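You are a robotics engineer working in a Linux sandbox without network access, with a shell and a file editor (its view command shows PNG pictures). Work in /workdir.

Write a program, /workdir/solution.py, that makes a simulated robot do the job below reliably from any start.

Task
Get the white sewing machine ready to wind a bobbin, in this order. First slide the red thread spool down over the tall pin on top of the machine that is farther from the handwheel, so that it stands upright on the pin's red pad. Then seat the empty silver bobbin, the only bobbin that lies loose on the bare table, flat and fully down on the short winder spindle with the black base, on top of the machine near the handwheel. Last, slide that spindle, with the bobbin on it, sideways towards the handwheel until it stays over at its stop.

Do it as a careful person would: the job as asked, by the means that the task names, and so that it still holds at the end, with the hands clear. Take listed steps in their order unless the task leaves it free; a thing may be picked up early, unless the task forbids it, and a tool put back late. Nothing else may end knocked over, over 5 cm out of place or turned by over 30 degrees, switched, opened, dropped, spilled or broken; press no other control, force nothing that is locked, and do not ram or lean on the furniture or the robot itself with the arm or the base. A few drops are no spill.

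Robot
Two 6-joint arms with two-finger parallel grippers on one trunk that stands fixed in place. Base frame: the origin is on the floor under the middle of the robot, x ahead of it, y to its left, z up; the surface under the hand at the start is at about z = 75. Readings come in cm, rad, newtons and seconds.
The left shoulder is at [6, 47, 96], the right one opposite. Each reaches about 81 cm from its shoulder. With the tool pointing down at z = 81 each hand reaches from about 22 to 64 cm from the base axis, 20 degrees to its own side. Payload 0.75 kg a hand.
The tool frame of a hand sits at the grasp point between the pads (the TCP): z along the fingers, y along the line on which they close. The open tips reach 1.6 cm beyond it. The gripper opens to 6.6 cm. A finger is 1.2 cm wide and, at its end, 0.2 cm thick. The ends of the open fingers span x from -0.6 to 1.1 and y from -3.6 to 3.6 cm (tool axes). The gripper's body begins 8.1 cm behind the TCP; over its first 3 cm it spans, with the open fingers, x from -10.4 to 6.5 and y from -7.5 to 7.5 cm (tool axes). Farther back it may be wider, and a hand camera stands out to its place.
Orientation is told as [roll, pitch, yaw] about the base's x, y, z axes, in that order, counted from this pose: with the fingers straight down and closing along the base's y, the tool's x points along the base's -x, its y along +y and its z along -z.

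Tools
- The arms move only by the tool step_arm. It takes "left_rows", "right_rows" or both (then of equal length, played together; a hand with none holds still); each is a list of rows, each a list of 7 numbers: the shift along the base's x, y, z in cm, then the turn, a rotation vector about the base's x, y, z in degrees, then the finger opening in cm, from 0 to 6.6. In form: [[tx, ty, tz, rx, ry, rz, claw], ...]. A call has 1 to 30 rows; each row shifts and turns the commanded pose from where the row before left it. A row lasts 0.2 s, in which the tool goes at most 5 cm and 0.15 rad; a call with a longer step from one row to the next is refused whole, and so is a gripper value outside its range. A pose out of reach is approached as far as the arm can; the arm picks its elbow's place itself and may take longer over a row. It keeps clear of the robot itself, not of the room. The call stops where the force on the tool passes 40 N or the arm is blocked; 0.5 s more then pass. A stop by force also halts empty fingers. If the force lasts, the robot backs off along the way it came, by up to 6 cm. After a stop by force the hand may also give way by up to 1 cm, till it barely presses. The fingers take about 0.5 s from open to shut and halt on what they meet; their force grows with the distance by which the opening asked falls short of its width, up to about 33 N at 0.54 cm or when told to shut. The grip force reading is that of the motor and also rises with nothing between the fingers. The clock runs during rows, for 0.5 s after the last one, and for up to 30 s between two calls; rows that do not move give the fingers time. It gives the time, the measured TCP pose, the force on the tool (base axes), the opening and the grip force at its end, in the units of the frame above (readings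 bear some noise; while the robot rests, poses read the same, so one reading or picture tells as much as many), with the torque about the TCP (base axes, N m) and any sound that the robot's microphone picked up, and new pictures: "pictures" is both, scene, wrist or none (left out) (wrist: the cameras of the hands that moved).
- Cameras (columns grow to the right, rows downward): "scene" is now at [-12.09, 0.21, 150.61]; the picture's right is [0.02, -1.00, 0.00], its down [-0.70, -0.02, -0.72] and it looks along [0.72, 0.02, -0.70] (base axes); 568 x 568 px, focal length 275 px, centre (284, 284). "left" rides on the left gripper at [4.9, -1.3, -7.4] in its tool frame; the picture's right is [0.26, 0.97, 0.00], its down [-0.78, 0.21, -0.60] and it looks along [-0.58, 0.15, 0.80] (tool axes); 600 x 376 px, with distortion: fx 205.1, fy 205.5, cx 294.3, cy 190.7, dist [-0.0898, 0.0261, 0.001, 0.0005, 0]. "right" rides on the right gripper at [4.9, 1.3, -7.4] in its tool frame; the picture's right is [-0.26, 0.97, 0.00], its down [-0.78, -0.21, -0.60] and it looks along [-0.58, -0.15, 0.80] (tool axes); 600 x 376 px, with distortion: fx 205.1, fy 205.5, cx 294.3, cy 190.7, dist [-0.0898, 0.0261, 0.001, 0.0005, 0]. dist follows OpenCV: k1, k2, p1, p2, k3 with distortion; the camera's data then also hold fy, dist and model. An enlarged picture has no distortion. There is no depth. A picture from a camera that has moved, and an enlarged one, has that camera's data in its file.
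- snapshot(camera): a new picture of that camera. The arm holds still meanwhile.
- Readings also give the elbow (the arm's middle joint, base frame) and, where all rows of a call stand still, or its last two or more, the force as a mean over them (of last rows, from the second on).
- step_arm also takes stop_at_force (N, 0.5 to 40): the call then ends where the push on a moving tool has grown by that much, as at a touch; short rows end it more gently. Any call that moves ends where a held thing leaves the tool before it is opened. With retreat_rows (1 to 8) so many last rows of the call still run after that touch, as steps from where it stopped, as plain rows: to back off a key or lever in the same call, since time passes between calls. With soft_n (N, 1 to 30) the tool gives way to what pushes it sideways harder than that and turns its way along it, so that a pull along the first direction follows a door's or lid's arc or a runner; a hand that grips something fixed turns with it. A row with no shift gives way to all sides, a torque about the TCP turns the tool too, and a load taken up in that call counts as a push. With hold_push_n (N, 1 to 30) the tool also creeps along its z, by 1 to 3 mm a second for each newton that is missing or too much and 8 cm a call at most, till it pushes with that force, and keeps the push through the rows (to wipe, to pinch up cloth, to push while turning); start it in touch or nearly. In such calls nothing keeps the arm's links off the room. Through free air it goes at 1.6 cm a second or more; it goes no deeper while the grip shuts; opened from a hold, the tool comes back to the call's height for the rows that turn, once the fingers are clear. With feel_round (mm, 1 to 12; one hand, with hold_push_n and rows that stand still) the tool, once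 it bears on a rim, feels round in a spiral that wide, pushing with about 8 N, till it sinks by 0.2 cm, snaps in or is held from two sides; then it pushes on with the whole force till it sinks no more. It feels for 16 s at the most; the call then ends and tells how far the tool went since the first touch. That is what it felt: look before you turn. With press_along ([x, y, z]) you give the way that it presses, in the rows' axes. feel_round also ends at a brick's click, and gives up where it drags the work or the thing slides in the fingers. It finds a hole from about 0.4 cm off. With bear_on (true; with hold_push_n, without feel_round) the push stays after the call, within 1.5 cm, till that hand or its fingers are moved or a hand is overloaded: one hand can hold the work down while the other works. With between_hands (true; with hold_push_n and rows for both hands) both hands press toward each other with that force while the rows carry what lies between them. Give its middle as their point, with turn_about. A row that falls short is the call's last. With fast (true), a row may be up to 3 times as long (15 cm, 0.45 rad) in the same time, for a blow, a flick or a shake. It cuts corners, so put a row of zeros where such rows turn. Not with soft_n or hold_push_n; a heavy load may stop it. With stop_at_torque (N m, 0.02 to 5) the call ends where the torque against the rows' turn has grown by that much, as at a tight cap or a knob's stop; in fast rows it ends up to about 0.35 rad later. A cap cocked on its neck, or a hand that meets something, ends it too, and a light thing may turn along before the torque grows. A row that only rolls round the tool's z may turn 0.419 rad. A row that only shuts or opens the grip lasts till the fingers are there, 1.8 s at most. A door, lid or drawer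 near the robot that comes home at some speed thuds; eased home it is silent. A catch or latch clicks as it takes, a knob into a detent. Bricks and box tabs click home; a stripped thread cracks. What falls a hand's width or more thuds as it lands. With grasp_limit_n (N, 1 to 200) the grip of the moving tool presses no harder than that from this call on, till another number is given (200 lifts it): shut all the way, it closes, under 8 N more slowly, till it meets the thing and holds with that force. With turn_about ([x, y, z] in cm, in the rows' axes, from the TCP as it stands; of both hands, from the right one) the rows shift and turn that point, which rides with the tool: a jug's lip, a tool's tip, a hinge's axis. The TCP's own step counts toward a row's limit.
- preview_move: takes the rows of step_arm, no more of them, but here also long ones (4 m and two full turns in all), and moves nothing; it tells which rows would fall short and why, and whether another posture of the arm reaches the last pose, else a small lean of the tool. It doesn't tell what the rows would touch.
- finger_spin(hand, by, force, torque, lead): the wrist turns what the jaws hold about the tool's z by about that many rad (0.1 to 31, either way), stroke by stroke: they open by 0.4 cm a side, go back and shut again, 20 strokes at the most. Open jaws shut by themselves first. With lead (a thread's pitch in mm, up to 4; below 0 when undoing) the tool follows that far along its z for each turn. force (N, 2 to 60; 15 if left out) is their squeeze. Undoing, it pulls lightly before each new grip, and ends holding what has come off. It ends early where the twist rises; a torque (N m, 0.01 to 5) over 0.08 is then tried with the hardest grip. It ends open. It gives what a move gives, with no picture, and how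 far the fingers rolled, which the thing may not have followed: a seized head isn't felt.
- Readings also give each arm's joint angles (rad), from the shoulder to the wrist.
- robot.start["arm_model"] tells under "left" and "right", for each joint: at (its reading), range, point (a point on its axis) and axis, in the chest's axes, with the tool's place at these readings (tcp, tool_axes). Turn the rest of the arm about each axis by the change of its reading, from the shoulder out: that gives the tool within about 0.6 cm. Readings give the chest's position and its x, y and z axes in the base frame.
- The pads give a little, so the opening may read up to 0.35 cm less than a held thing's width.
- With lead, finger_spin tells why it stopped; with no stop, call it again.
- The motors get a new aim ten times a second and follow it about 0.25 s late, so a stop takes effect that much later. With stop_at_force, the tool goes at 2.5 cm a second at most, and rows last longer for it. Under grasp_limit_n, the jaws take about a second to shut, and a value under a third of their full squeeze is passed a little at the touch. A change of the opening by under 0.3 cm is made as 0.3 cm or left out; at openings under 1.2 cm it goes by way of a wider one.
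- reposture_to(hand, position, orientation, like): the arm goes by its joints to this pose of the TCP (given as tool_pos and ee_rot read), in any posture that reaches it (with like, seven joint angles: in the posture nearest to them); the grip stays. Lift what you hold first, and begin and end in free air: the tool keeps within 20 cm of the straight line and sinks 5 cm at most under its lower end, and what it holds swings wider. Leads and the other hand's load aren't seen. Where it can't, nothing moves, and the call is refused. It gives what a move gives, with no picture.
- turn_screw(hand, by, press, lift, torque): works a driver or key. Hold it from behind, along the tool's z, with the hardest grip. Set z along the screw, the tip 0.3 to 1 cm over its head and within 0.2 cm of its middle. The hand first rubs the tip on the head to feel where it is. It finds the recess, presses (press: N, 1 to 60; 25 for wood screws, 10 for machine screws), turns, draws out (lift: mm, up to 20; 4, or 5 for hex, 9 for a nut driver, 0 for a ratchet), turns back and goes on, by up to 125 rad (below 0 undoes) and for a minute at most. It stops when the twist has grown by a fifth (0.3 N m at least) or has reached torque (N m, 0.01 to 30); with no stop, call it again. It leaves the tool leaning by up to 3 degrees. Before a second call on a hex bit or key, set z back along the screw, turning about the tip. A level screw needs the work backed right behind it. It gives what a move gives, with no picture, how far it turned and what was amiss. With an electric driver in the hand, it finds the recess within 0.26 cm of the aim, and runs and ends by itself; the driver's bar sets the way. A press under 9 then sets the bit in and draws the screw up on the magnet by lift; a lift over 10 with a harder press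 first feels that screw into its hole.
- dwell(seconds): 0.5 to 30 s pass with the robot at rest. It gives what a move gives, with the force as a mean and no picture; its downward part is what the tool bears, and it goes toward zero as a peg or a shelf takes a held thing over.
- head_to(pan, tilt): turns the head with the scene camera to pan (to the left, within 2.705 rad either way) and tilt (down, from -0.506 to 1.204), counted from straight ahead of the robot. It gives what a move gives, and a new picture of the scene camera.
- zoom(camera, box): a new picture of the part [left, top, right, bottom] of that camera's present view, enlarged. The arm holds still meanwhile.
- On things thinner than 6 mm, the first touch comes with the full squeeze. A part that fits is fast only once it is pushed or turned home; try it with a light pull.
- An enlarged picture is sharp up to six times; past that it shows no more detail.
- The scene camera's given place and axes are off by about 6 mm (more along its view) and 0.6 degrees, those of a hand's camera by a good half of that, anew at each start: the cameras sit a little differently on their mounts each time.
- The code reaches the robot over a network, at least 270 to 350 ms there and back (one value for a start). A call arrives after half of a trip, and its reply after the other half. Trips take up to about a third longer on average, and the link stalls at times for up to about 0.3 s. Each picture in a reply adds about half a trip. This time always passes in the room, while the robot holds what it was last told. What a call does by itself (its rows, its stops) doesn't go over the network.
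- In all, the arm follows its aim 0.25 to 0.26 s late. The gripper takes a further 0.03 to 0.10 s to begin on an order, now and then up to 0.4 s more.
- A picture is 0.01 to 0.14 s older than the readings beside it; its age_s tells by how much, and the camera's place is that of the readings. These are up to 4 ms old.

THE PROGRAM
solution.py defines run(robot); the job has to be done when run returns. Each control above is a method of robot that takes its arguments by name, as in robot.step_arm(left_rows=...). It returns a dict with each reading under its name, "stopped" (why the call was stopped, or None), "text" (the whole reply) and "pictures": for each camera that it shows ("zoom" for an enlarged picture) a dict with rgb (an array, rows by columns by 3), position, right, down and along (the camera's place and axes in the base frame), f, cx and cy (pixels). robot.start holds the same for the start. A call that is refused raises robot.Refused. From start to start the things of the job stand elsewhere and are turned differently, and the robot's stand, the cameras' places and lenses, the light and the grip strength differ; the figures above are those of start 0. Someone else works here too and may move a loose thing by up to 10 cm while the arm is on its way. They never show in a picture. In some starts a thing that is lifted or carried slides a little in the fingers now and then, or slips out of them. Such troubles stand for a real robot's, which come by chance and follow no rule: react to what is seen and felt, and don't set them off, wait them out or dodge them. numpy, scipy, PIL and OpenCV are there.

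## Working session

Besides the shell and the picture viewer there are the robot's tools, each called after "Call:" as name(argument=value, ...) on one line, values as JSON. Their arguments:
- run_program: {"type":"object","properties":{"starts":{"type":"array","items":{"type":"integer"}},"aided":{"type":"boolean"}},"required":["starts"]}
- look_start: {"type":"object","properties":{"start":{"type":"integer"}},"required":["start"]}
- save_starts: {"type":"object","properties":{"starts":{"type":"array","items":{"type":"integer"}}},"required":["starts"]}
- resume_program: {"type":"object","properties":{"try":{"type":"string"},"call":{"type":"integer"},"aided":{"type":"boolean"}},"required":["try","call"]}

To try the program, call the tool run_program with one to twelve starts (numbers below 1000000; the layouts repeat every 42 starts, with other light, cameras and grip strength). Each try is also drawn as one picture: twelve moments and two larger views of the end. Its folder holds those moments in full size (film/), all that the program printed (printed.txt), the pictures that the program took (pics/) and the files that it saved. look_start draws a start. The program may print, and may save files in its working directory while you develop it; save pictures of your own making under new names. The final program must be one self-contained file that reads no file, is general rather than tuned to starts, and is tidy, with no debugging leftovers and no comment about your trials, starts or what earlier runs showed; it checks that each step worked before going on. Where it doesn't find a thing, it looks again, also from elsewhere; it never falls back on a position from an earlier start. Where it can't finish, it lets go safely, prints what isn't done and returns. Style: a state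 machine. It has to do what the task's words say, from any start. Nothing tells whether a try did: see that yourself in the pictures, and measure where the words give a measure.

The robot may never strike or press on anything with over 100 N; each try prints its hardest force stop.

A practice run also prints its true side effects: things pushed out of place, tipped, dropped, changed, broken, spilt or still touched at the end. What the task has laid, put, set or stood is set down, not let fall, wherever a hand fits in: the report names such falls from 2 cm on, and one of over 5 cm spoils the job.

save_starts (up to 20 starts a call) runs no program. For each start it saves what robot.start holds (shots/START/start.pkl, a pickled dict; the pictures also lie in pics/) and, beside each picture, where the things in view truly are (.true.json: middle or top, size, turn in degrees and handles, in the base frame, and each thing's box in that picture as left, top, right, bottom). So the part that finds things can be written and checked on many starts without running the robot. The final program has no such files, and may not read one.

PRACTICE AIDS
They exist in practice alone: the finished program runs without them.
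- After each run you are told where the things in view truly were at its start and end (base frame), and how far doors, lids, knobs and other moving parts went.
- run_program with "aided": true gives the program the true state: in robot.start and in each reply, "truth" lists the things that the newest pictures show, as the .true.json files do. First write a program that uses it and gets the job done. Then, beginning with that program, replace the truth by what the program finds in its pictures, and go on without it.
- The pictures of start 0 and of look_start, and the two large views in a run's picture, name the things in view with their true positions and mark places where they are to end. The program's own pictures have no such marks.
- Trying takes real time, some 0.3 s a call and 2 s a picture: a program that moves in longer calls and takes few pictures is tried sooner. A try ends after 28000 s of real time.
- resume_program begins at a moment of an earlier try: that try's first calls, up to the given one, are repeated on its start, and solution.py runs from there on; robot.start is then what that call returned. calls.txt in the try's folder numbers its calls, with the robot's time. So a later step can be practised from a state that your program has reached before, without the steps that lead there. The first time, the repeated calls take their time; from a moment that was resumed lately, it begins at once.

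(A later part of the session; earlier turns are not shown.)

Call:
run_program(starts=[0,1,2,3,5,6,7,9,10,11,12,13], aided=true)

```text
start 0: the program ran to its end; ended at 277 s after 152 calls; force stops 0; side effects: none; picture: runs/029_start0/film.png
truly, at the start (base frame, cm): thread spool middle [31.1, 18.2, 77.4], turned 136.0 degrees; left spool pin top [45.1, -1.8, 104.6], turned -90.0 degrees; empty bobbin middle [27.2, -23.7, 75.6], turned 99.0 degrees; winder bobbin seat top [43.3, -10.4, 104.9], turned -90.0 degrees; tension dial middle [40.3, 16.4, 99.0], turned to 60.0 degrees (shut 0.0, open 160.0); handwheel middle [43.3, -17.1, 99.0], turned to -0.0 degrees (shut 0.0, open 360.0); thread spool middle [36.0, 36.0, 77.4], turned -90.0 degrees; tailors chalk middle [28.3, -55.0, 75.3], turned -90.0 degrees; length dial middle [37.9, -9.3, 99.3], turned to 110.0 degrees (shut 0.0, open 220.0); stubby screwdriver middle [28.0, 60.0, 76.6], turned -90.0 degrees; button middle [44.0, -45.5, 75.2], turned -30.0 degrees; lint brush middle [20.0, 60.1, 75.3], turned -90.0 degrees; button middle [46.5, -51.5, 75.2], turned -60.0 degrees
truly, at the end (base frame, cm): thread spool middle [45.0, -1.9, 107.0], turned 69.0 degrees; left spool pin top [45.1, -1.8, 104.6], turned -90.0 degrees; empty bobbin middle [43.3, -11.2, 105.5], turned 55.0 degrees; winder bobbin seat top [43.3, -11.2, 104.9], turned -90.0 degrees; bobbin winder middle [43.3, -11.2, 104.6], slid to 0.8 (shut 0.0, open 0.8); tension dial middle [40.3, 16.4, 99.0], turned to 60.0 degrees (shut 0.0, open 160.0); handwheel middle [43.3, -17.1, 99.0], turned to -0.7 degrees (shut 0.0, open 360.0); stubby screwdriver middle [28.0, 60.0, 76.6], turned -90.0 degrees
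truly, parts that move: tension dial turns from 0 (shut) to 160 (open) degrees: 60 at the start, 60 to 60 on the way, 60 at the end; handwheel turns from 0 (shut) to 360 (open) degrees: -0 at the start, -0.7 to -0 on the way, -0.7 at the end; length dial turns from 0 (shut) to 220 (open) degrees: 110 at the start, 110 to 110 on the way, 110 at the end; bobbin winder slides from 0 (shut) to 8 (open) mm: 0 at the start, 0 to 8 on the way, 8 at the end; needle bar slides from -17 (shut) to 17 (open) mm: 6.3 at the start, 6.3 to 6.3 on the way, 6.3 at the end; presser bar slides from -2 (shut) to 11 (open) mm: 6.4 at the start, 6.4 to 6.4 on the way, 6.4 at the end; feed dogs slides from -4 (shut) to 4 (open) mm: -0 at the start, -0 to -0 on the way, -0 at the end; carrying handle turns from 0 (shut) to 90 (open) degrees: -0 at the start, -0 to -0 on the way, -0 at the end
   ! 146 step_arm {'heard': 'click'}
The machine is ready to wind a bobbin.
surv0 insp5 find6 appr8 gras9 carr22 thre27 lowe46 rele57 insp61 find63 appr65 gras66 carr80 thre85 lowe110 rele117 insp121 appr123 gras124 slid139 rele146 insp150

start 1: the program ran to its end; ended at 649 s after 295 calls; force stops 1, the hardest at 40 N; side effects: bobbin black tipped; bobbin white tipped; bobbin yellow tipped; bobbin black was pushed out of place; bobbin tray was pushed out of place; bobbin white was pushed out of place; picture: runs/029_start1/film.png
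truly, at the start (base frame, cm): thread spool middle [34.6, 30.3, 77.4], turned 69.0 degrees; left spool pin top [45.1, -1.8, 104.6], turned -90.0 degrees; empty bobbin middle [25.7, -22.4, 75.6], turned -79.0 degrees; winder bobbin seat top [43.3, -10.4, 104.9], turned -90.0 degrees; tension dial middle [40.3, 16.4, 99.0], turned to 60.0 degrees (shut 0.0, open 160.0); handwheel middle [43.3, -17.1, 99.0], turned to -0.0 degrees (shut 0.0, open 360.0); take-up lever middle [39.6, 13.9, 98.6], slid to -0.0 (shut -5.0, open 3.0); thread spool middle [36.0, 36.0, 77.4], turned -90.0 degrees; tailors chalk middle [28.3, -55.0, 75.3], turned -90.0 degrees; stubby screwdriver middle [28.0, 60.0, 76.6], turned -90.0 degrees; length dial middle [37.9, -9.3, 99.3], turned to 110.0 degrees (shut 0.0, open 220.0); button middle [44.0, -45.5, 75.2], turned -30.0 degrees; lint brush middle [20.0, 60.1, 75.3], turned -90.0 degrees; button middle [46.5, -51.5, 75.2], turned -60.0 degrees
truly, at the end (base frame, cm): thread spool middle [45.0, -1.8, 107.0], turned -14.0 degrees; left spool pin top [45.1, -1.8, 104.6], turned -90.0 degrees; winder bobbin seat top [43.3, -10.4, 104.9], turned -90.0 degrees; sewing machine middle [42.0, 3.0, 92.4], turned -90.0 degrees; handwheel middle [43.3, -17.1, 99.0], turned to -0.4 degrees (shut 0.0, open 360.0); length dial middle [37.9, -9.3, 99.3], turned to 110.0 degrees (shut 0.0, open 220.0); bobbin middle [55.0, -2.1, 76.0], turned -100.0 degrees; bobbin middle [63.1, -8.8, 76.0], turned -38.0 degrees; bobbin tray middle [52.8, -7.0, 75.4], turned -90.0 degrees; pattern dial middle [36.6, -9.3, 90.0], turned to 0.0 degrees (shut 0.0, open 280.0); presser foot lever middle [50.5, 12.6, 91.3], turned to 65.0 degrees (shut 0.0, open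 65.0); carrying handle middle [39.6, 2.5, 105.0], turned to -0.0 degrees (shut 0.0, open 90.0); reverse lever middle [36.9, -9.3, 85.2], slid to -0.0 (shut 0.0, open 1.1); straight stitch foot middle [58.3, 6.5, 75.6], turned -101.0 degrees; blind hem foot middle [58.7, 9.8, 75.6], turned -86.0 degrees; needle bar middle [42.9, 14.8, 89.3], slid to 0.62 (shut -1.7, open 1.7)
truly, parts that move: tension dial turns from 0 (shut) to 160 (open) degrees: 60 at the start, 60 to 60 on the way, 60 at the end; handwheel turns from 0 (shut) to 360 (open) degrees: -0 at the start, -0.4 to -0 on the way, -0.4 at the end; take-up lever slides from -50 (shut) to 30 (open) mm: -0 at the start, -0.1 to -0 on the way, -0.1 at the end; length dial turns from 0 (shut) to 220 (open) degrees: 110 at the start, 110 to 110 on the way, 110 at the end; bobbin winder slides from 0 (shut) to 8 (open) mm: 0 at the start, 0 to 0 on the way, 0 at the end; needle bar slides from -17 (shut) to 17 (open) mm: 6.3 at the start, 6.2 to 6.3 on the way, 6.2 at the end; presser bar slides from -2 (shut) to 11 (open) mm: 6.4 at the start, 6.4 to 6.4 on the way, 6.4 at the end; feed dogs slides from -4 (shut) to 4 (open) mm: -0 at the start, -0 to -0 on the way, -0 at the end
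grasp: the bobbin isn't where it was
grasp: the bobbin isn't where it was
grasp: the bobbin isn't where it was
grasp: the bobbin isn't where it was
grasp: the bobbin isn't where it was
grasp: the bobbin isn't where it was
grasp: the bobbin isn't where it was
grasp: the bobbin isn't where it was
grasp: the bobbin isn't where it was
grasp: the bobbin isn't where it was
grasp: the bobbin isn't where it was
grasp: the bobbin isn't where it was
grasp: the bobbin isn't where it was
grasp: the bobbin isn't where it was
grasp: the bobbin isn't where it was
grasp: the bobbin isn't where it was
grasp: the bobbin isn't where it was
grasp: the bobbin isn't where it was
grasp: the bobbin isn't where it was
grasp: the bobbin isn't where it was
   ! 278 step_arm {'heard': 'thud, thud'}
carry: the right arm was held up: stopped in row 8 (right hand): the force on the tool passed its limit at 40 N (the readings are from after the stop); the commanded pose is now the measured one
carry: the bobbin can't be made out in the hand
carry: the bobbin can't be made out in the hand
carry: the bobbin can't be made out in the hand
carry: the bobbin can't be made out in the hand
carry: the bobbin can't be made out in the hand
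set_down: the bobbin can't be made out in the hand
set_down: the bobbin can't be made out in the hand
set_down: the bobbin can't be made out in the hand
set_down: the bobbin can't be made out in the hand
set_down: the bobbin can't be made out in the hand
set_down: the bobbin can't be made out in the hand
set_down: the bobbin can't be made out in the hand
set_down: the bobbin can't be made out in the hand
set_down: the bobbin can't be made out in the hand
set_down: the bobbin can't be made out in the hand
set_down: the bobbin can't be made out in the hand
set_down: the bobbin can't be made out in the hand
Not done: the bobbin on the winder; the winder over at its stop
d184 appr187 gras188 reco189 insp189 find191 appr200 gras201 reco202 insp202 find204 appr225 gras226 reco227 insp227 find229 appr257 gras259 carr276 reco278 carr278 reco279 carr279 reco280 carr280 reco281 carr281 reco282 carr282 reco283 set_283 reco284 set_284 reco285 set_285 reco286 set_286 reco287 set_287 reco288 set_288 reco289 set_289 reco290 set_290 reco291 set_291 reco292 set_292 reco293 set_293 reco294 set_294

start 2: the program ran to its end; ended at 412 s after 207 calls; force stops 0; side effects: none; picture: runs/029_start2/film.png
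truly, at the start (base frame, cm): thread spool middle [33.9, 42.1, 77.4], turned -85.0 degrees; left spool pin top [45.1, 8.2, 104.6], turned -90.0 degrees; empty bobbin middle [32.2, -15.2, 75.6], turned -66.0 degrees; winder bobbin seat top [43.3, -0.4, 104.9], turned -90.0 degrees; tension dial middle [40.3, 26.4, 99.0], turned to 60.0 degrees (shut 0.0, open 160.0); take-up lever middle [39.6, 23.9, 98.6], slid to -0.0 (shut -5.0, open 3.0); carrying handle middle [39.6, 12.5, 105.0], turned to -0.0 degrees (shut 0.0, open 90.0); thread spool middle [36.0, 46.0, 77.4], turned -90.0 degrees; tailors chalk middle [28.3, -45.0, 75.3], turned -90.0 degrees; hemmer foot middle [41.5, 23.9, 83.3], turned -98.0 degrees; extension table middle [42.0, 24.5, 79.9], turned -90.0 degrees; button middle [46.5, -41.5, 75.2], turned -60.0 degrees; button middle [44.0, -35.5, 75.2], turned -30.0 degrees
truly, at the end (base frame, cm): thread spool middle [45.0, 8.2, 107.0], turned -28.0 degrees; left spool pin top [45.1, 8.2, 104.6], turned -90.0 degrees; empty bobbin middle [43.3, -1.2, 105.5], turned -125.0 degrees; winder bobbin seat top [43.3, -1.2, 104.9], turned -90.0 degrees; bobbin winder middle [43.3, -1.2, 104.6], slid to 0.8 (shut 0.0, open 0.8); tension dial middle [40.3, 26.4, 99.0], turned to 60.0 degrees (shut 0.0, open 160.0); take-up lever middle [39.6, 23.9, 98.6], slid to -0.02 (shut -5.0, open 3.0); carrying handle middle [39.6, 12.5, 105.0], turned to -0.0 degrees (shut 0.0, open 90.0); thread spool middle [36.0, 46.0, 77.4], turned -90.0 degrees; tailors chalk middle [28.3, -45.0, 75.3], turned -90.0 degrees
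truly, parts that move: tension dial turns from 0 (shut) to 160 (open) degrees: 60 at the start, 60 to 60 on the way, 60 at the end; take-up lever slides from -50 (shut) to 30 (open) mm: -0 at the start, -0.2 to -0 on the way, -0.2 at the end; carrying handle turns from 0 (shut) to 90 (open) degrees: -0 at the start, -0 to -0 on the way, -0 at the end; bobbin winder slides from 0 (shut) to 8 (open) mm: 0 at the start, 0 to 8 on the way, 8 at the end; needle bar slides from -17 (shut) to 17 (open) mm: 6.3 at the start, 6.3 to 6.3 on the way, 6.3 at the end; feed dogs slides from -4 (shut) to 4 (open) mm: -0 at the start, -0 to -0 on the way, -0 at the end; presser bar slides from -2 (shut) to 11 (open) mm: 6.4 at the start, 6.4 to 6.4 on the way, 6.4 at the end; length dial turns from 0 (shut) to 220 (open) degrees: 110 at the start, 110 to 110 on the way, 110 at the end
grasp: the red spool isn't where it was
grasp: the red spool isn't where it was
   ! 171 step_arm {'heard': 'click'}
   ! 201 step_arm {'heard': 'click'}
The machine is ready to wind a bobbin.
surv0 insp5 find6 appr8 gras9 reco10 insp10 find12 appr14 gras15 reco16 insp16 find18 appr23 gras24 carr37 thre42 lowe59 rele69 insp73 find75 appr77 gras79 carr98 thre103 lowe137 rele143 insp147 appr149 gras150 slid166 rele171 insp175 appr177 gras178 slid196 rele201 insp205

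start 3: the program ran to its end; ended at 519 s after 234 calls; force stops 0; side effects: none; picture: runs/029_start3/film.png
truly, at the start (base frame, cm): thread spool middle [36.2, 31.3, 77.4], turned -125.0 degrees; left spool pin top [45.1, -1.8, 104.6], turned -90.0 degrees; empty bobbin middle [38.6, -26.0, 75.6], turned -45.0 degrees; winder bobbin seat top [43.3, -10.4, 104.9], turned -90.0 degrees; tension dial middle [40.3, 16.4, 99.0], turned to 60.0 degrees (shut 0.0, open 160.0); handwheel middle [43.3, -17.1, 99.0], turned to -0.0 degrees (shut 0.0, open 360.0); thread spool middle [36.0, 36.0, 77.4], turned -90.0 degrees; tailors chalk middle [28.3, -55.0, 75.3], turned -90.0 degrees; stubby screwdriver middle [28.0, 60.0, 76.6], turned -90.0 degrees; length dial middle [37.9, -9.3, 99.3], turned to 110.0 degrees (shut 0.0, open 220.0); button middle [44.0, -45.5, 75.2], turned -30.0 degrees; lint brush middle [20.0, 60.1, 75.3], turned -90.0 degrees; button middle [46.5, -51.5, 75.2], turned -60.0 degrees
truly, at the end (base frame, cm): thread spool middle [45.0, -1.8, 107.0], turned -61.0 degrees; left spool pin top [45.1, -1.8, 104.6], turned -90.0 degrees; empty bobbin middle [43.3, -11.2, 105.5], turned -94.0 degrees; winder bobbin seat top [43.3, -11.2, 104.9], turned -90.0 degrees; bobbin winder middle [43.3, -11.2, 104.6], slid to 0.8 (shut 0.0, open 0.8); tension dial middle [40.3, 16.4, 99.0], turned to 60.0 degrees (shut 0.0, open 160.0); handwheel middle [43.3, -17.1, 99.0], turned to -0.7 degrees (shut 0.0, open 360.0); stubby screwdriver middle [28.0, 60.0, 76.6], turned -90.0 degrees
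truly, parts that move: tension dial turns from 0 (shut) to 160 (open) degrees: 60 at the start, 60 to 60 on the way, 60 at the end; handwheel turns from 0 (shut) to 360 (open) degrees: -0 at the start, -0.7 to -0 on the way, -0.7 at the end; length dial turns from 0 (shut) to 220 (open) degrees: 110 at the start, 110 to 110 on the way, 110 at the end; bobbin winder slides from 0 (shut) to 8 (open) mm: 0 at the start, 0 to 8 on the way, 8 at the end; take-up lever slides from -50 (shut) to 30 (open) mm: -0 at the start, -0 to -0 on the way, -0 at the end; needle bar slides from -17 (shut) to 17 (open) mm: 6.3 at the start, 6.3 to 6.3 on the way, 6.3 at the end; presser bar slides from -2 (shut) to 11 (open) mm: 6.4 at the start, 6.4 to 6.4 on the way, 6.4 at the end; feed dogs slides from -4 (shut) to 4 (open) mm: -0 at the start, -0 to -0 on the way, -0 at the end
grasp: the red spool isn't where it was
grasp: the red spool isn't where it was
find: the red spool is nowhere to be seen
grasp: the bobbin isn't where it was
   ! 228 step_arm {'heard': 'click'}
The machine is ready to wind a bobbin.
surv0 insp5 find6 appr8 gras9 reco10 insp10 find12 appr14 gras15 reco16 insp16 find18 reco71 insp71 find72 appr75 gras76 carr95 thre99 lowe114 rele123 insp127 find129 appr131 gras132 reco136 rele136 insp138 find140 appr145 gras146 carr164 thre168 lowe193 rele199 insp203 appr205 gras206 slid222 rele228 insp232

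start 5: the program ran to its end; ended at 283 s after 158 calls; force stops 0; side effects: none; picture: runs/029_start5/film.png
truly, at the start (base frame, cm): thread spool middle [30.3, 35.2, 77.4], turned 2.0 degrees; left spool pin top [50.1, 3.2, 104.6], turned -90.0 degrees; empty bobbin middle [33.0, -18.5, 75.6], turned 102.0 degrees; winder bobbin seat top [48.3, -5.4, 104.9], turned -90.0 degrees; tension dial middle [45.3, 21.4, 99.0], turned to 60.0 degrees (shut 0.0, open 160.0); thread spool middle [41.0, 41.0, 77.4], turned -90.0 degrees; tailors chalk middle [33.3, -50.0, 75.3], turned -90.0 degrees; handwheel middle [48.3, -12.1, 99.0], turned to -0.0 degrees (shut 0.0, open 360.0); carrying handle middle [44.6, 7.5, 105.0], turned to -0.0 degrees (shut 0.0, open 90.0); stubby screwdriver middle [33.0, 65.0, 76.6], turned -90.0 degrees; lint brush middle [25.0, 65.1, 75.3], turned -90.0 degrees
truly, at the end (base frame, cm): thread spool middle [50.1, 3.1, 107.0], turned -113.0 degrees; left spool pin top [50.1, 3.2, 104.6], turned -90.0 degrees; empty bobbin middle [48.3, -6.2, 105.5], turned 31.0 degrees; winder bobbin seat top [48.3, -6.2, 104.9], turned -90.0 degrees; bobbin winder middle [48.3, -6.2, 104.6], slid to 0.8 (shut 0.0, open 0.8); tension dial middle [45.3, 21.4, 99.0], turned to 60.0 degrees (shut 0.0, open 160.0)
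truly, parts that move: tension dial turns from 0 (shut) to 160 (open) degrees: 60 at the start, 60 to 60 on the way, 60 at the end; handwheel turns from 0 (shut) to 360 (open) degrees: -0 at the start, -0.6 to -0 on the way, -0.6 at the end; carrying handle turns from 0 (shut) to 90 (open) degrees: -0 at the start, -0 to -0 on the way, -0 at the end; bobbin winder slides from 0 (shut) to 8 (open) mm: 0 at the start, 0 to 8 on the way, 8 at the end; take-up lever slides from -50 (shut) to 30 (open) mm: -0 at the start, -0 to -0 on the way, -0 at the end; pattern dial turns from 0 (shut) to 280 (open) degrees: 0 at the start, 0 to 0 on the way, 0 at the end; reverse lever slides from 0 (shut) to 11 (open) mm: -0 at the start, -0 to -0 on the way, -0 at the end; length dial turns from 0 (shut) to 220 (open) degrees: 110 at the start, 110 to 110 on the way, 110 at the end
   ! 152 step_arm {'heard': 'click'}
The machine is ready to wind a bobbin.
surv0 insp7 find8 appr11 gras13 carr25 thre30 lowe48 rele58 insp62 find64 appr66 gras67 carr80 thre85 lowe118 rele123 insp127 appr129 gras130 slid146 rele152 insp156

start 6: the program ran to its end; ended at 275 s after 150 calls; force stops 0; side effects: none; picture: runs/029_start6/film.png
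truly, at the start (base frame, cm): thread spool middle [31.8, 20.0, 77.4], turned 13.0 degrees; left spool pin top [45.1, -1.8, 104.6], turned -90.0 degrees; empty bobbin middle [36.5, -28.1, 75.6], turned 94.0 degrees; winder bobbin seat top [43.3, -10.4, 104.9], turned -90.0 degrees; tension dial middle [40.3, 16.4, 99.0], turned to 60.0 degrees (shut 0.0, open 160.0); handwheel middle [43.3, -17.1, 99.0], turned to -0.0 degrees (shut 0.0, open 360.0); take-up lever middle [39.6, 13.9, 98.6], slid to -0.0 (shut -5.0, open 3.0); thread spool middle [36.0, 36.0, 77.4], turned -90.0 degrees; tailors chalk middle [28.3, -55.0, 75.3], turned -90.0 degrees; stubby screwdriver middle [28.0, 60.0, 76.6], turned -90.0 degrees; length dial middle [37.9, -9.3, 99.3], turned to 110.0 degrees (shut 0.0, open 220.0); button middle [44.0, -45.5, 75.2], turned -30.0 degrees; lint brush middle [20.0, 60.1, 75.3], turned -90.0 degrees; button middle [46.5, -51.5, 75.2], turned -60.0 degrees
truly, at the end (base frame, cm): thread spool middle [45.0, -1.7, 107.0], turned -47.0 degrees; left spool pin top [45.1, -1.8, 104.6], turned -90.0 degrees; empty bobbin middle [43.3, -11.2, 105.5], turned 35.0 degrees; winder bobbin seat top [43.3, -11.2, 104.9], turned -90.0 degrees; bobbin winder middle [43.3, -11.2, 104.6], slid to 0.8 (shut 0.0, open 0.8); tension dial middle [40.3, 16.4, 99.0], turned to 60.0 degrees (shut 0.0, open 160.0); handwheel middle [43.3, -17.1, 99.0], turned to -0.6 degrees (shut 0.0, open 360.0); take-up lever middle [39.6, 13.9, 98.6], slid to -0.01 (shut -5.0, open 3.0); stubby screwdriver middle [28.0, 60.0, 76.6], turned -90.0 degrees
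truly, parts that move: tension dial turns from 0 (shut) to 160 (open) degrees: 60 at the start, 60 to 60 on the way, 60 at the end; handwheel turns from 0 (shut) to 360 (open) degrees: -0 at the start, -0.6 to -0 on the way, -0.6 at the end; take-up lever slides from -50 (shut) to 30 (open) mm: -0 at the start, -0.1 to -0 on the way, -0.1 at the end; length dial turns from 0 (shut) to 220 (open) degrees: 110 at the start, 110 to 110 on the way, 110 at the end; bobbin winder slides from 0 (shut) to 8 (open) mm: 0 at the start, 0 to 8 on the way, 8 at the end; needle bar slides from -17 (shut) to 17 (open) mm: 6.3 at the start, 6.3 to 6.3 on the way, 6.3 at the end; presser bar slides from -2 (shut) to 11 (open) mm: 6.4 at the start, 6.4 to 6.4 on the way, 6.4 at the end; feed dogs slides from -4 (shut) to 4 (open) mm: -0 at the start, -0 to -0 on the way, -0 at the end
   ! 144 step_arm {'heard': 'click'}
The machine is ready to wind a bobbin.
surv0 insp5 find6 appr8 gras10 carr24 thre29 lowe50 rele60 insp64 find66 appr68 gras69 carr81 thre86 lowe111 rele117 insp121 appr123 gras124 slid140 rele144 insp148

start 7: the program ran to its end; ended at 288 s after 161 calls; force stops 0; side effects: none; picture: runs/029_start7/film.png
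truly, at the start (base frame, cm): thread spool middle [30.9, 33.2, 77.4], turned -13.0 degrees; left spool pin top [55.1, 8.2, 104.6], turned -90.0 degrees; empty bobbin middle [36.6, -10.1, 75.6], turned -159.0 degrees; winder bobbin seat top [53.3, -0.4, 104.9], turned -90.0 degrees; tension dial middle [50.3, 26.4, 99.0], turned to 60.0 degrees (shut 0.0, open 160.0); carrying handle middle [49.6, 12.5, 105.0], turned to -0.0 degrees (shut 0.0, open 90.0); tailors chalk middle [38.3, -45.0, 75.3], turned -90.0 degrees; thread spool middle [46.0, 46.0, 77.4], turned -90.0 degrees
truly, at the end (base frame, cm): thread spool middle [55.0, 8.3, 107.0], turned -130.0 degrees; left spool pin top [55.1, 8.2, 104.6], turned -90.0 degrees; empty bobbin middle [53.3, -1.2, 105.5], turned -169.0 degrees; winder bobbin seat top [53.3, -1.2, 104.9], turned -90.0 degrees; bobbin winder middle [53.3, -1.2, 104.6], slid to 0.8 (shut 0.0, open 0.8); tension dial middle [50.3, 26.4, 99.0], turned to 60.0 degrees (shut 0.0, open 160.0)
truly, parts that move: tension dial turns from 0 (shut) to 160 (open) degrees: 60 at the start, 60 to 60 on the way, 60 at the end; carrying handle turns from 0 (shut) to 90 (open) degrees: -0 at the start, -0 to -0 on the way, -0 at the end; bobbin winder slides from 0 (shut) to 8 (open) mm: 0 at the start, 0 to 8 on the way, 8 at the end; pattern dial turns from 0 (shut) to 280 (open) degrees: 0 at the start, 0 to 0 on the way, 0 at the end; reverse lever slides from 0 (shut) to 11 (open) mm: -0 at the start, -0 to -0 on the way, -0 at the end; length dial turns from 0 (shut) to 220 (open) degrees: 110 at the start, 110 to 110 on the way, 110 at the end; power switch turns from -12 (shut) to 12 (open) degrees: -12 at the start, -12 to -12 on the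 way, -12 at the end; handwheel turns from 0 (shut) to 360 (open) degrees: -0 at the start, -0.7 to -0 on the way, -0.7 at the end
   ! 155 step_arm {'heard': 'click'}
The machine is ready to wind a bobbin.
surv0 insp5 find6 appr8 gras9 carr22 thre27 lowe46 rele56 insp60 find62 appr64 gras66 carr82 thre86 lowe122 rele127 insp131 appr133 gras134 slid151 rele155 insp159

start 9: the program ran to its end; ended at 270 s after 145 calls; force stops 0; side effects: none; picture: runs/029_start9/film.png
truly, at the start (base frame, cm): thread spool middle [52.1, 35.7, 77.4], turned -37.0 degrees; left spool pin top [55.1, 8.2, 104.6], turned -90.0 degrees; empty bobbin middle [43.6, -12.5, 75.6], turned 81.0 degrees; winder bobbin seat top [53.3, -0.4, 104.9], turned -90.0 degrees; tension dial middle [50.3, 26.4, 99.0], turned to 60.0 degrees (shut 0.0, open 160.0); carrying handle middle [49.6, 12.5, 105.0], turned to -0.0 degrees (shut 0.0, open 90.0); tailors chalk middle [38.3, -45.0, 75.3], turned -90.0 degrees; thread spool middle [46.0, 46.0, 77.4], turned -90.0 degrees
truly, at the end (base frame, cm): thread spool middle [55.0, 8.3, 107.0], turned 28.0 degrees; left spool pin top [55.1, 8.2, 104.6], turned -90.0 degrees; empty bobbin middle [53.3, -1.2, 105.5], turned 14.0 degrees; winder bobbin seat top [53.3, -1.2, 104.9], turned -90.0 degrees; bobbin winder middle [53.3, -1.2, 104.6], slid to 0.8 (shut 0.0, open 0.8); tension dial middle [50.3, 26.4, 99.0], turned to 60.0 degrees (shut 0.0, open 160.0)
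truly, parts that move: tension dial turns from 0 (shut) to 160 (open) degrees: 60 at the start, 60 to 60 on the way, 60 at the end; carrying handle turns from 0 (shut) to 90 (open) degrees: -0 at the start, -0 to -0 on the way, -0 at the end; bobbin winder slides from 0 (shut) to 8 (open) mm: 0 at the start, 0 to 8 on the way, 8 at the end; take-up lever slides from -50 (shut) to 30 (open) mm: -0 at the start, -0.1 to -0 on the way, -0.1 at the end; needle threader lever slides from 0 (shut) to 22 (open) mm: -0 at the start, -0 to -0 on the way, -0 at the end; needle bar carrier slides from -3 (shut) to 3 (open) mm: 0 at the start, 0 to 0 on the way, 0 at the end; needle bar slides from -17 (shut) to 17 (open) mm: 6.3 at the start, 6.3 to 6.3 on the way, 6.3 at the end; presser bar slides from -2 (shut) to 11 (open) mm: 6.4 at the start, 6.4 to 6.4 on the way, 6.4 at the end
carry: the bobbin has shifted in the hand
   ! 139 step_arm {'heard': 'click'}
The machine is ready to wind a bobbin.
surv0 insp6 find7 appr9 gras10 carr23 thre28 lowe47 rele57 insp61 find63 appr65 gras66 carr77 reco81 carr81 thre85 lowe110 rele115 insp119 appr121 gras122 slid132 rele139 insp143

start 10: the program ran to its end; ended at 306 s after 163 calls; force stops 0; side effects: none; picture: runs/029_start10/film.png
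truly, at the start (base frame, cm): thread spool middle [23.5, 20.1, 77.4], turned -128.0 degrees; left spool pin top [45.1, -1.8, 104.6], turned -90.0 degrees; empty bobbin middle [33.7, -22.2, 75.6], turned -150.0 degrees; winder bobbin seat top [43.3, -10.4, 104.9], turned -90.0 degrees; tension dial middle [40.3, 16.4, 99.0], turned to 60.0 degrees (shut 0.0, open 160.0); handwheel middle [43.3, -17.1, 99.0], turned to -0.0 degrees (shut 0.0, open 360.0); thread spool middle [36.0, 36.0, 77.4], turned -90.0 degrees; tailors chalk middle [28.3, -55.0, 75.3], turned -90.0 degrees; stubby screwdriver middle [28.0, 60.0, 76.6], turned -90.0 degrees; length dial middle [37.9, -9.3, 99.3], turned to 110.0 degrees (shut 0.0, open 220.0); button middle [44.0, -45.5, 75.2], turned -30.0 degrees; lint brush middle [20.0, 60.1, 75.3], turned -90.0 degrees; button middle [46.5, -51.5, 75.2], turned -60.0 degrees
truly, at the end (base frame, cm): thread spool middle [45.0, -1.8, 107.0], turned -15.0 degrees; left spool pin top [45.1, -1.8, 104.6], turned -90.0 degrees; empty bobbin middle [43.3, -11.2, 105.5], turned -54.0 degrees; winder bobbin seat top [43.3, -11.2, 104.9], turned -90.0 degrees; bobbin winder middle [43.3, -11.2, 104.6], slid to 0.8 (shut 0.0, open 0.8); handwheel middle [43.3, -17.0, 99.0], turned to -0.7 degrees (shut 0.0, open 360.0); tension dial middle [40.3, 16.4, 99.0], turned to 60.0 degrees (shut 0.0, open 160.0); stubby screwdriver middle [28.0, 60.0, 76.6], turned -90.0 degrees; tailors chalk middle [28.3, -55.0, 75.3], turned -90.0 degrees
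truly, parts that move: tension dial turns from 0 (shut) to 160 (open) degrees: 60 at the start, 60 to 60 on the way, 60 at the end; handwheel turns from 0 (shut) to 360 (open) degrees: -0 at the start, -0.7 to -0 on the way, -0.7 at the end; length dial turns from 0 (shut) to 220 (open) degrees: 110 at the start, 110 to 110 on the way, 110 at the end; bobbin winder slides from 0 (shut) to 8 (open) mm: 0 at the start, 0 to 8 on the way, 8 at the end; feed dogs slides from -4 (shut) to 4 (open) mm: -0 at the start, -0 to -0 on the way, -0 at the end; carrying handle turns from 0 (shut) to 90 (open) degrees: -0 at the start, -0 to -0 on the way, -0 at the end; pattern dial turns from 0 (shut) to 280 (open) degrees: 0 at the start, 0 to 0 on the way, 0 at the end; reverse lever slides from 0 (shut) to 11 (open) mm: -0 at the start, -0 to -0 on the way, -0 at the end
grasp: the bobbin isn't where it was
   ! 157 step_arm {'heard': 'click'}
The machine is ready to wind a bobbin.
surv0 insp5 find6 appr8 gras9 carr23 thre28 lowe49 rele60 insp64 find66 appr68 gras69 reco74 rele74 insp76 find78 appr80 gras82 carr95 thre100 lowe123 rele130 insp134 appr136 gras137 slid150 rele157 insp161

start 11: the program ran to its end; ended at 352 s after 171 calls; force stops 0; side effects: none; picture: runs/029_start11/film.png
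truly, at the start (base frame, cm): thread spool middle [31.4, 43.0, 77.4], turned 160.0 degrees; left spool pin top [45.1, 8.2, 104.6], turned -90.0 degrees; empty bobbin middle [38.9, -14.4, 75.6], turned -40.0 degrees; winder bobbin seat top [43.3, -0.4, 104.9], turned -90.0 degrees; tension dial middle [40.3, 26.4, 99.0], turned to 60.0 degrees (shut 0.0, open 160.0); take-up lever middle [39.6, 23.9, 98.6], slid to -0.0 (shut -5.0, open 3.0); carrying handle middle [39.6, 12.5, 105.0], turned to -0.0 degrees (shut 0.0, open 90.0); thread spool middle [36.0, 46.0, 77.4], turned -90.0 degrees; tailors chalk middle [28.3, -45.0, 75.3], turned -90.0 degrees; hemmer foot middle [41.5, 23.9, 83.3], turned -98.0 degrees; extension table middle [42.0, 24.5, 79.9], turned -90.0 degrees; button middle [46.5, -41.5, 75.2], turned -60.0 degrees; button middle [44.0, -35.5, 75.2], turned -30.0 degrees
truly, at the end (base frame, cm): thread spool middle [45.0, 8.2, 107.0], turned 72.0 degrees; left spool pin top [45.1, 8.2, 104.6], turned -90.0 degrees; empty bobbin middle [43.3, -1.2, 105.5], turned -105.0 degrees; winder bobbin seat top [43.3, -1.2, 104.9], turned -90.0 degrees; bobbin winder middle [43.3, -1.2, 104.6], slid to 0.8 (shut 0.0, open 0.8); tension dial middle [40.3, 26.4, 99.0], turned to 60.0 degrees (shut 0.0, open 160.0); take-up lever middle [39.6, 23.9, 98.6], slid to -0.01 (shut -5.0, open 3.0); carrying handle middle [39.6, 12.5, 105.0], turned to -0.0 degrees (shut 0.0, open 90.0); thread spool middle [36.0, 46.0, 77.4], turned -90.0 degrees; tailors chalk middle [28.3, -45.0, 75.3], turned -90.0 degrees
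truly, parts that move: tension dial turns from 0 (shut) to 160 (open) degrees: 60 at the start, 60 to 60 on the way, 60 at the end; take-up lever slides from -50 (shut) to 30 (open) mm: -0 at the start, -0.1 to -0 on the way, -0.1 at the end; carrying handle turns from 0 (shut) to 90 (open) degrees: -0 at the start, -0 to -0 on the way, -0 at the end; bobbin winder slides from 0 (shut) to 8 (open) mm: 0 at the start, 0 to 8 on the way, 8 at the end; needle bar slides from -17 (shut) to 17 (open) mm: 6.3 at the start, 6.3 to 6.3 on the way, 6.3 at the end; length dial turns from 0 (shut) to 220 (open) degrees: 110 at the start, 110 to 110 on the way, 110 at the end; pattern dial turns from 0 (shut) to 280 (open) degrees: 0 at the start, 0 to 0 on the way, 0 at the end; handwheel turns from 0 (shut) to 360 (open) degrees: -0 at the start, -0.5 to -0 on the way, -0.5 at the end
grasp: the red spool isn't where it was
grasp: the bobbin isn't where it was
   ! 165 step_arm {'heard': 'click'}
The machine is ready to wind a bobbin.
surv0 insp5 find6 appr8 gras9 reco14 rele14 insp16 find18 appr20 gras21 carr35 thre40 lowe57 rele67 insp71 find73 appr75 gras76 reco80 rele80 insp82 find84 appr86 gras88 carr103 thre108 lowe133 rele138 insp142 appr144 gras145 slid159 rele165 insp169

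start 12: the program ran to its end; ended at 294 s after 157 calls; force stops 0; side effects: none; picture: runs/029_start12/film.png
truly, at the start (base frame, cm): thread spool middle [30.4, 28.5, 77.4], turned 159.0 degrees; left spool pin top [45.1, -1.8, 104.6], turned -90.0 degrees; empty bobbin middle [28.3, -29.1, 75.6], turned 5.0 degrees; winder bobbin seat top [43.3, -10.4, 104.9], turned -90.0 degrees; tension dial middle [40.3, 16.4, 99.0], turned to 60.0 degrees (shut 0.0, open 160.0); handwheel middle [43.3, -17.1, 99.0], turned to -0.0 degrees (shut 0.0, open 360.0); take-up lever middle [39.6, 13.9, 98.6], slid to -0.0 (shut -5.0, open 3.0); thread spool middle [36.0, 36.0, 77.4], turned -90.0 degrees; tailors chalk middle [28.3, -55.0, 75.3], turned -90.0 degrees; length dial middle [37.9, -9.3, 99.3], turned to 110.0 degrees (shut 0.0, open 220.0); stubby screwdriver middle [28.0, 60.0, 76.6], turned -90.0 degrees; button middle [44.0, -45.5, 75.2], turned -30.0 degrees; lint brush middle [20.0, 60.1, 75.3], turned -90.0 degrees; button middle [46.5, -51.5, 75.2], turned -60.0 degrees
truly, at the end (base frame, cm): thread spool middle [45.2, -1.8, 107.0], turned -155.0 degrees; left spool pin top [45.1, -1.8, 104.6], turned -90.0 degrees; empty bobbin middle [43.3, -11.2, 105.5], turned -60.0 degrees; winder bobbin seat top [43.3, -11.2, 104.9], turned -90.0 degrees; bobbin winder middle [43.3, -11.2, 104.6], slid to 0.8 (shut 0.0, open 0.8); tension dial middle [40.3, 16.4, 99.0], turned to 60.0 degrees (shut 0.0, open 160.0); handwheel middle [43.3, -17.1, 99.0], turned to -0.7 degrees (shut 0.0, open 360.0); take-up lever middle [39.6, 13.9, 98.6], slid to -0.01 (shut -5.0, open 3.0); tailors chalk middle [28.3, -55.0, 75.3], turned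 -90.0 degrees
truly, parts that move: tension dial turns from 0 (shut) to 160 (open) degrees: 60 at the start, 60 to 60 on the way, 60 at the end; handwheel turns from 0 (shut) to 360 (open) degrees: -0 at the start, -0.7 to -0 on the way, -0.7 at the end; take-up lever slides from -50 (shut) to 30 (open) mm: -0 at the start, -0.1 to -0 on the way, -0.1 at the end; length dial turns from 0 (shut) to 220 (open) degrees: 110 at the start, 110 to 110 on the way, 110 at the end; bobbin winder slides from 0 (shut) to 8 (open) mm: 0 at the start, 0 to 8 on the way, 8 at the end; needle bar slides from -17 (shut) to 17 (open) mm: 6.3 at the start, 6.3 to 6.3 on the way, 6.3 at the end; presser bar slides from -2 (shut) to 11 (open) mm: 6.4 at the start, 6.4 to 6.4 on the way, 6.4 at the end; feed dogs slides from -4 (shut) to 4 (open) mm: -0 at the start, -0 to -0 on the way, -0 at the end
   ! 151 step_arm {'heard': 'click'}
The machine is ready to wind a bobbin.
surv0 insp5 find6 appr8 gras9 carr22 thre27 lowe45 rele56 insp60 find62 appr64 gras66 carr78 thre83 lowe114 rele119 insp123 appr125 gras126 slid146 rele151 insp155

start 13: the program ran to its end; ended at 347 s after 172 calls; force stops 0; side effects: none; picture: runs/029_start13/film.png
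truly, at the start (base frame, cm): thread spool middle [37.0, 40.7, 77.4], turned 24.0 degrees; left spool pin top [45.1, 8.2, 104.6], turned -90.0 degrees; empty bobbin middle [30.3, -8.6, 75.6], turned 150.0 degrees; winder bobbin seat top [43.3, -0.4, 104.9], turned -90.0 degrees; tension dial middle [40.3, 26.4, 99.0], turned to 60.0 degrees (shut 0.0, open 160.0); take-up lever middle [39.6, 23.9, 98.6], slid to -0.0 (shut -5.0, open 3.0); carrying handle middle [39.6, 12.5, 105.0], turned to -0.0 degrees (shut 0.0, open 90.0); thread spool middle [36.0, 46.0, 77.4], turned -90.0 degrees; tailors chalk middle [28.3, -45.0, 75.3], turned -90.0 degrees; hemmer foot middle [41.5, 23.9, 83.3], turned -98.0 degrees; extension table middle [42.0, 24.5, 79.9], turned -90.0 degrees; button middle [46.5, -41.5, 75.2], turned -60.0 degrees; button middle [44.0, -35.5, 75.2], turned -30.0 degrees
truly, at the end (base frame, cm): thread spool middle [45.0, 8.3, 107.0], turned 137.0 degrees; left spool pin top [45.1, 8.2, 104.6], turned -90.0 degrees; empty bobbin middle [43.3, -1.2, 105.5], turned 128.0 degrees; winder bobbin seat top [43.3, -1.2, 104.9], turned -90.0 degrees; bobbin winder middle [43.3, -1.2, 104.6], slid to 0.8 (shut 0.0, open 0.8); tension dial middle [40.3, 26.4, 99.0], turned to 60.0 degrees (shut 0.0, open 160.0); take-up lever middle [39.6, 23.9, 98.6], slid to -0.01 (shut -5.0, open 3.0); carrying handle middle [39.6, 12.5, 105.0], turned to -0.0 degrees (shut 0.0, open 90.0); thread spool middle [36.0, 46.0, 77.4], turned -90.0 degrees
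truly, parts that move: tension dial turns from 0 (shut) to 160 (open) degrees: 60 at the start, 60 to 60 on the way, 60 at the end; take-up lever slides from -50 (shut) to 30 (open) mm: -0 at the start, -0.1 to -0 on the way, -0.1 at the end; carrying handle turns from 0 (shut) to 90 (open) degrees: -0 at the start, -0 to -0 on the way, -0 at the end; bobbin winder slides from 0 (shut) to 8 (open) mm: 0 at the start, 0 to 8 on the way, 8 at the end; needle bar slides from -17 (shut) to 17 (open) mm: 6.3 at the start, 6.3 to 6.3 on the way, 6.3 at the end; presser bar slides from -2 (shut) to 11 (open) mm: 6.4 at the start, 6.4 to 6.4 on the way, 6.4 at the end; feed dogs slides from -4 (shut) to 4 (open) mm: -0 at the start, -0 to -0 on the way, -0 at the end; length dial turns from 0 (shut) to 220 (open) degrees: 110 at the start, 110 to 110 on the way, 110 at the end
grasp: the red spool isn't where it was
grasp: the red spool isn't where it was
   ! 166 step_arm {'heard': 'click'}
The machine is ready to wind a bobbin.
surv0 insp5 find6 appr8 gras9 reco13 rele13 insp15 find17 appr19 gras20 reco24 rele24 insp26 find28 appr33 gras35 carr49 thre54 lowe73 rele84 insp88 find90 appr92 gras93 carr107 thre111 lowe132 rele138 insp142 appr144 gras145 slid162 rele166 insp170
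```

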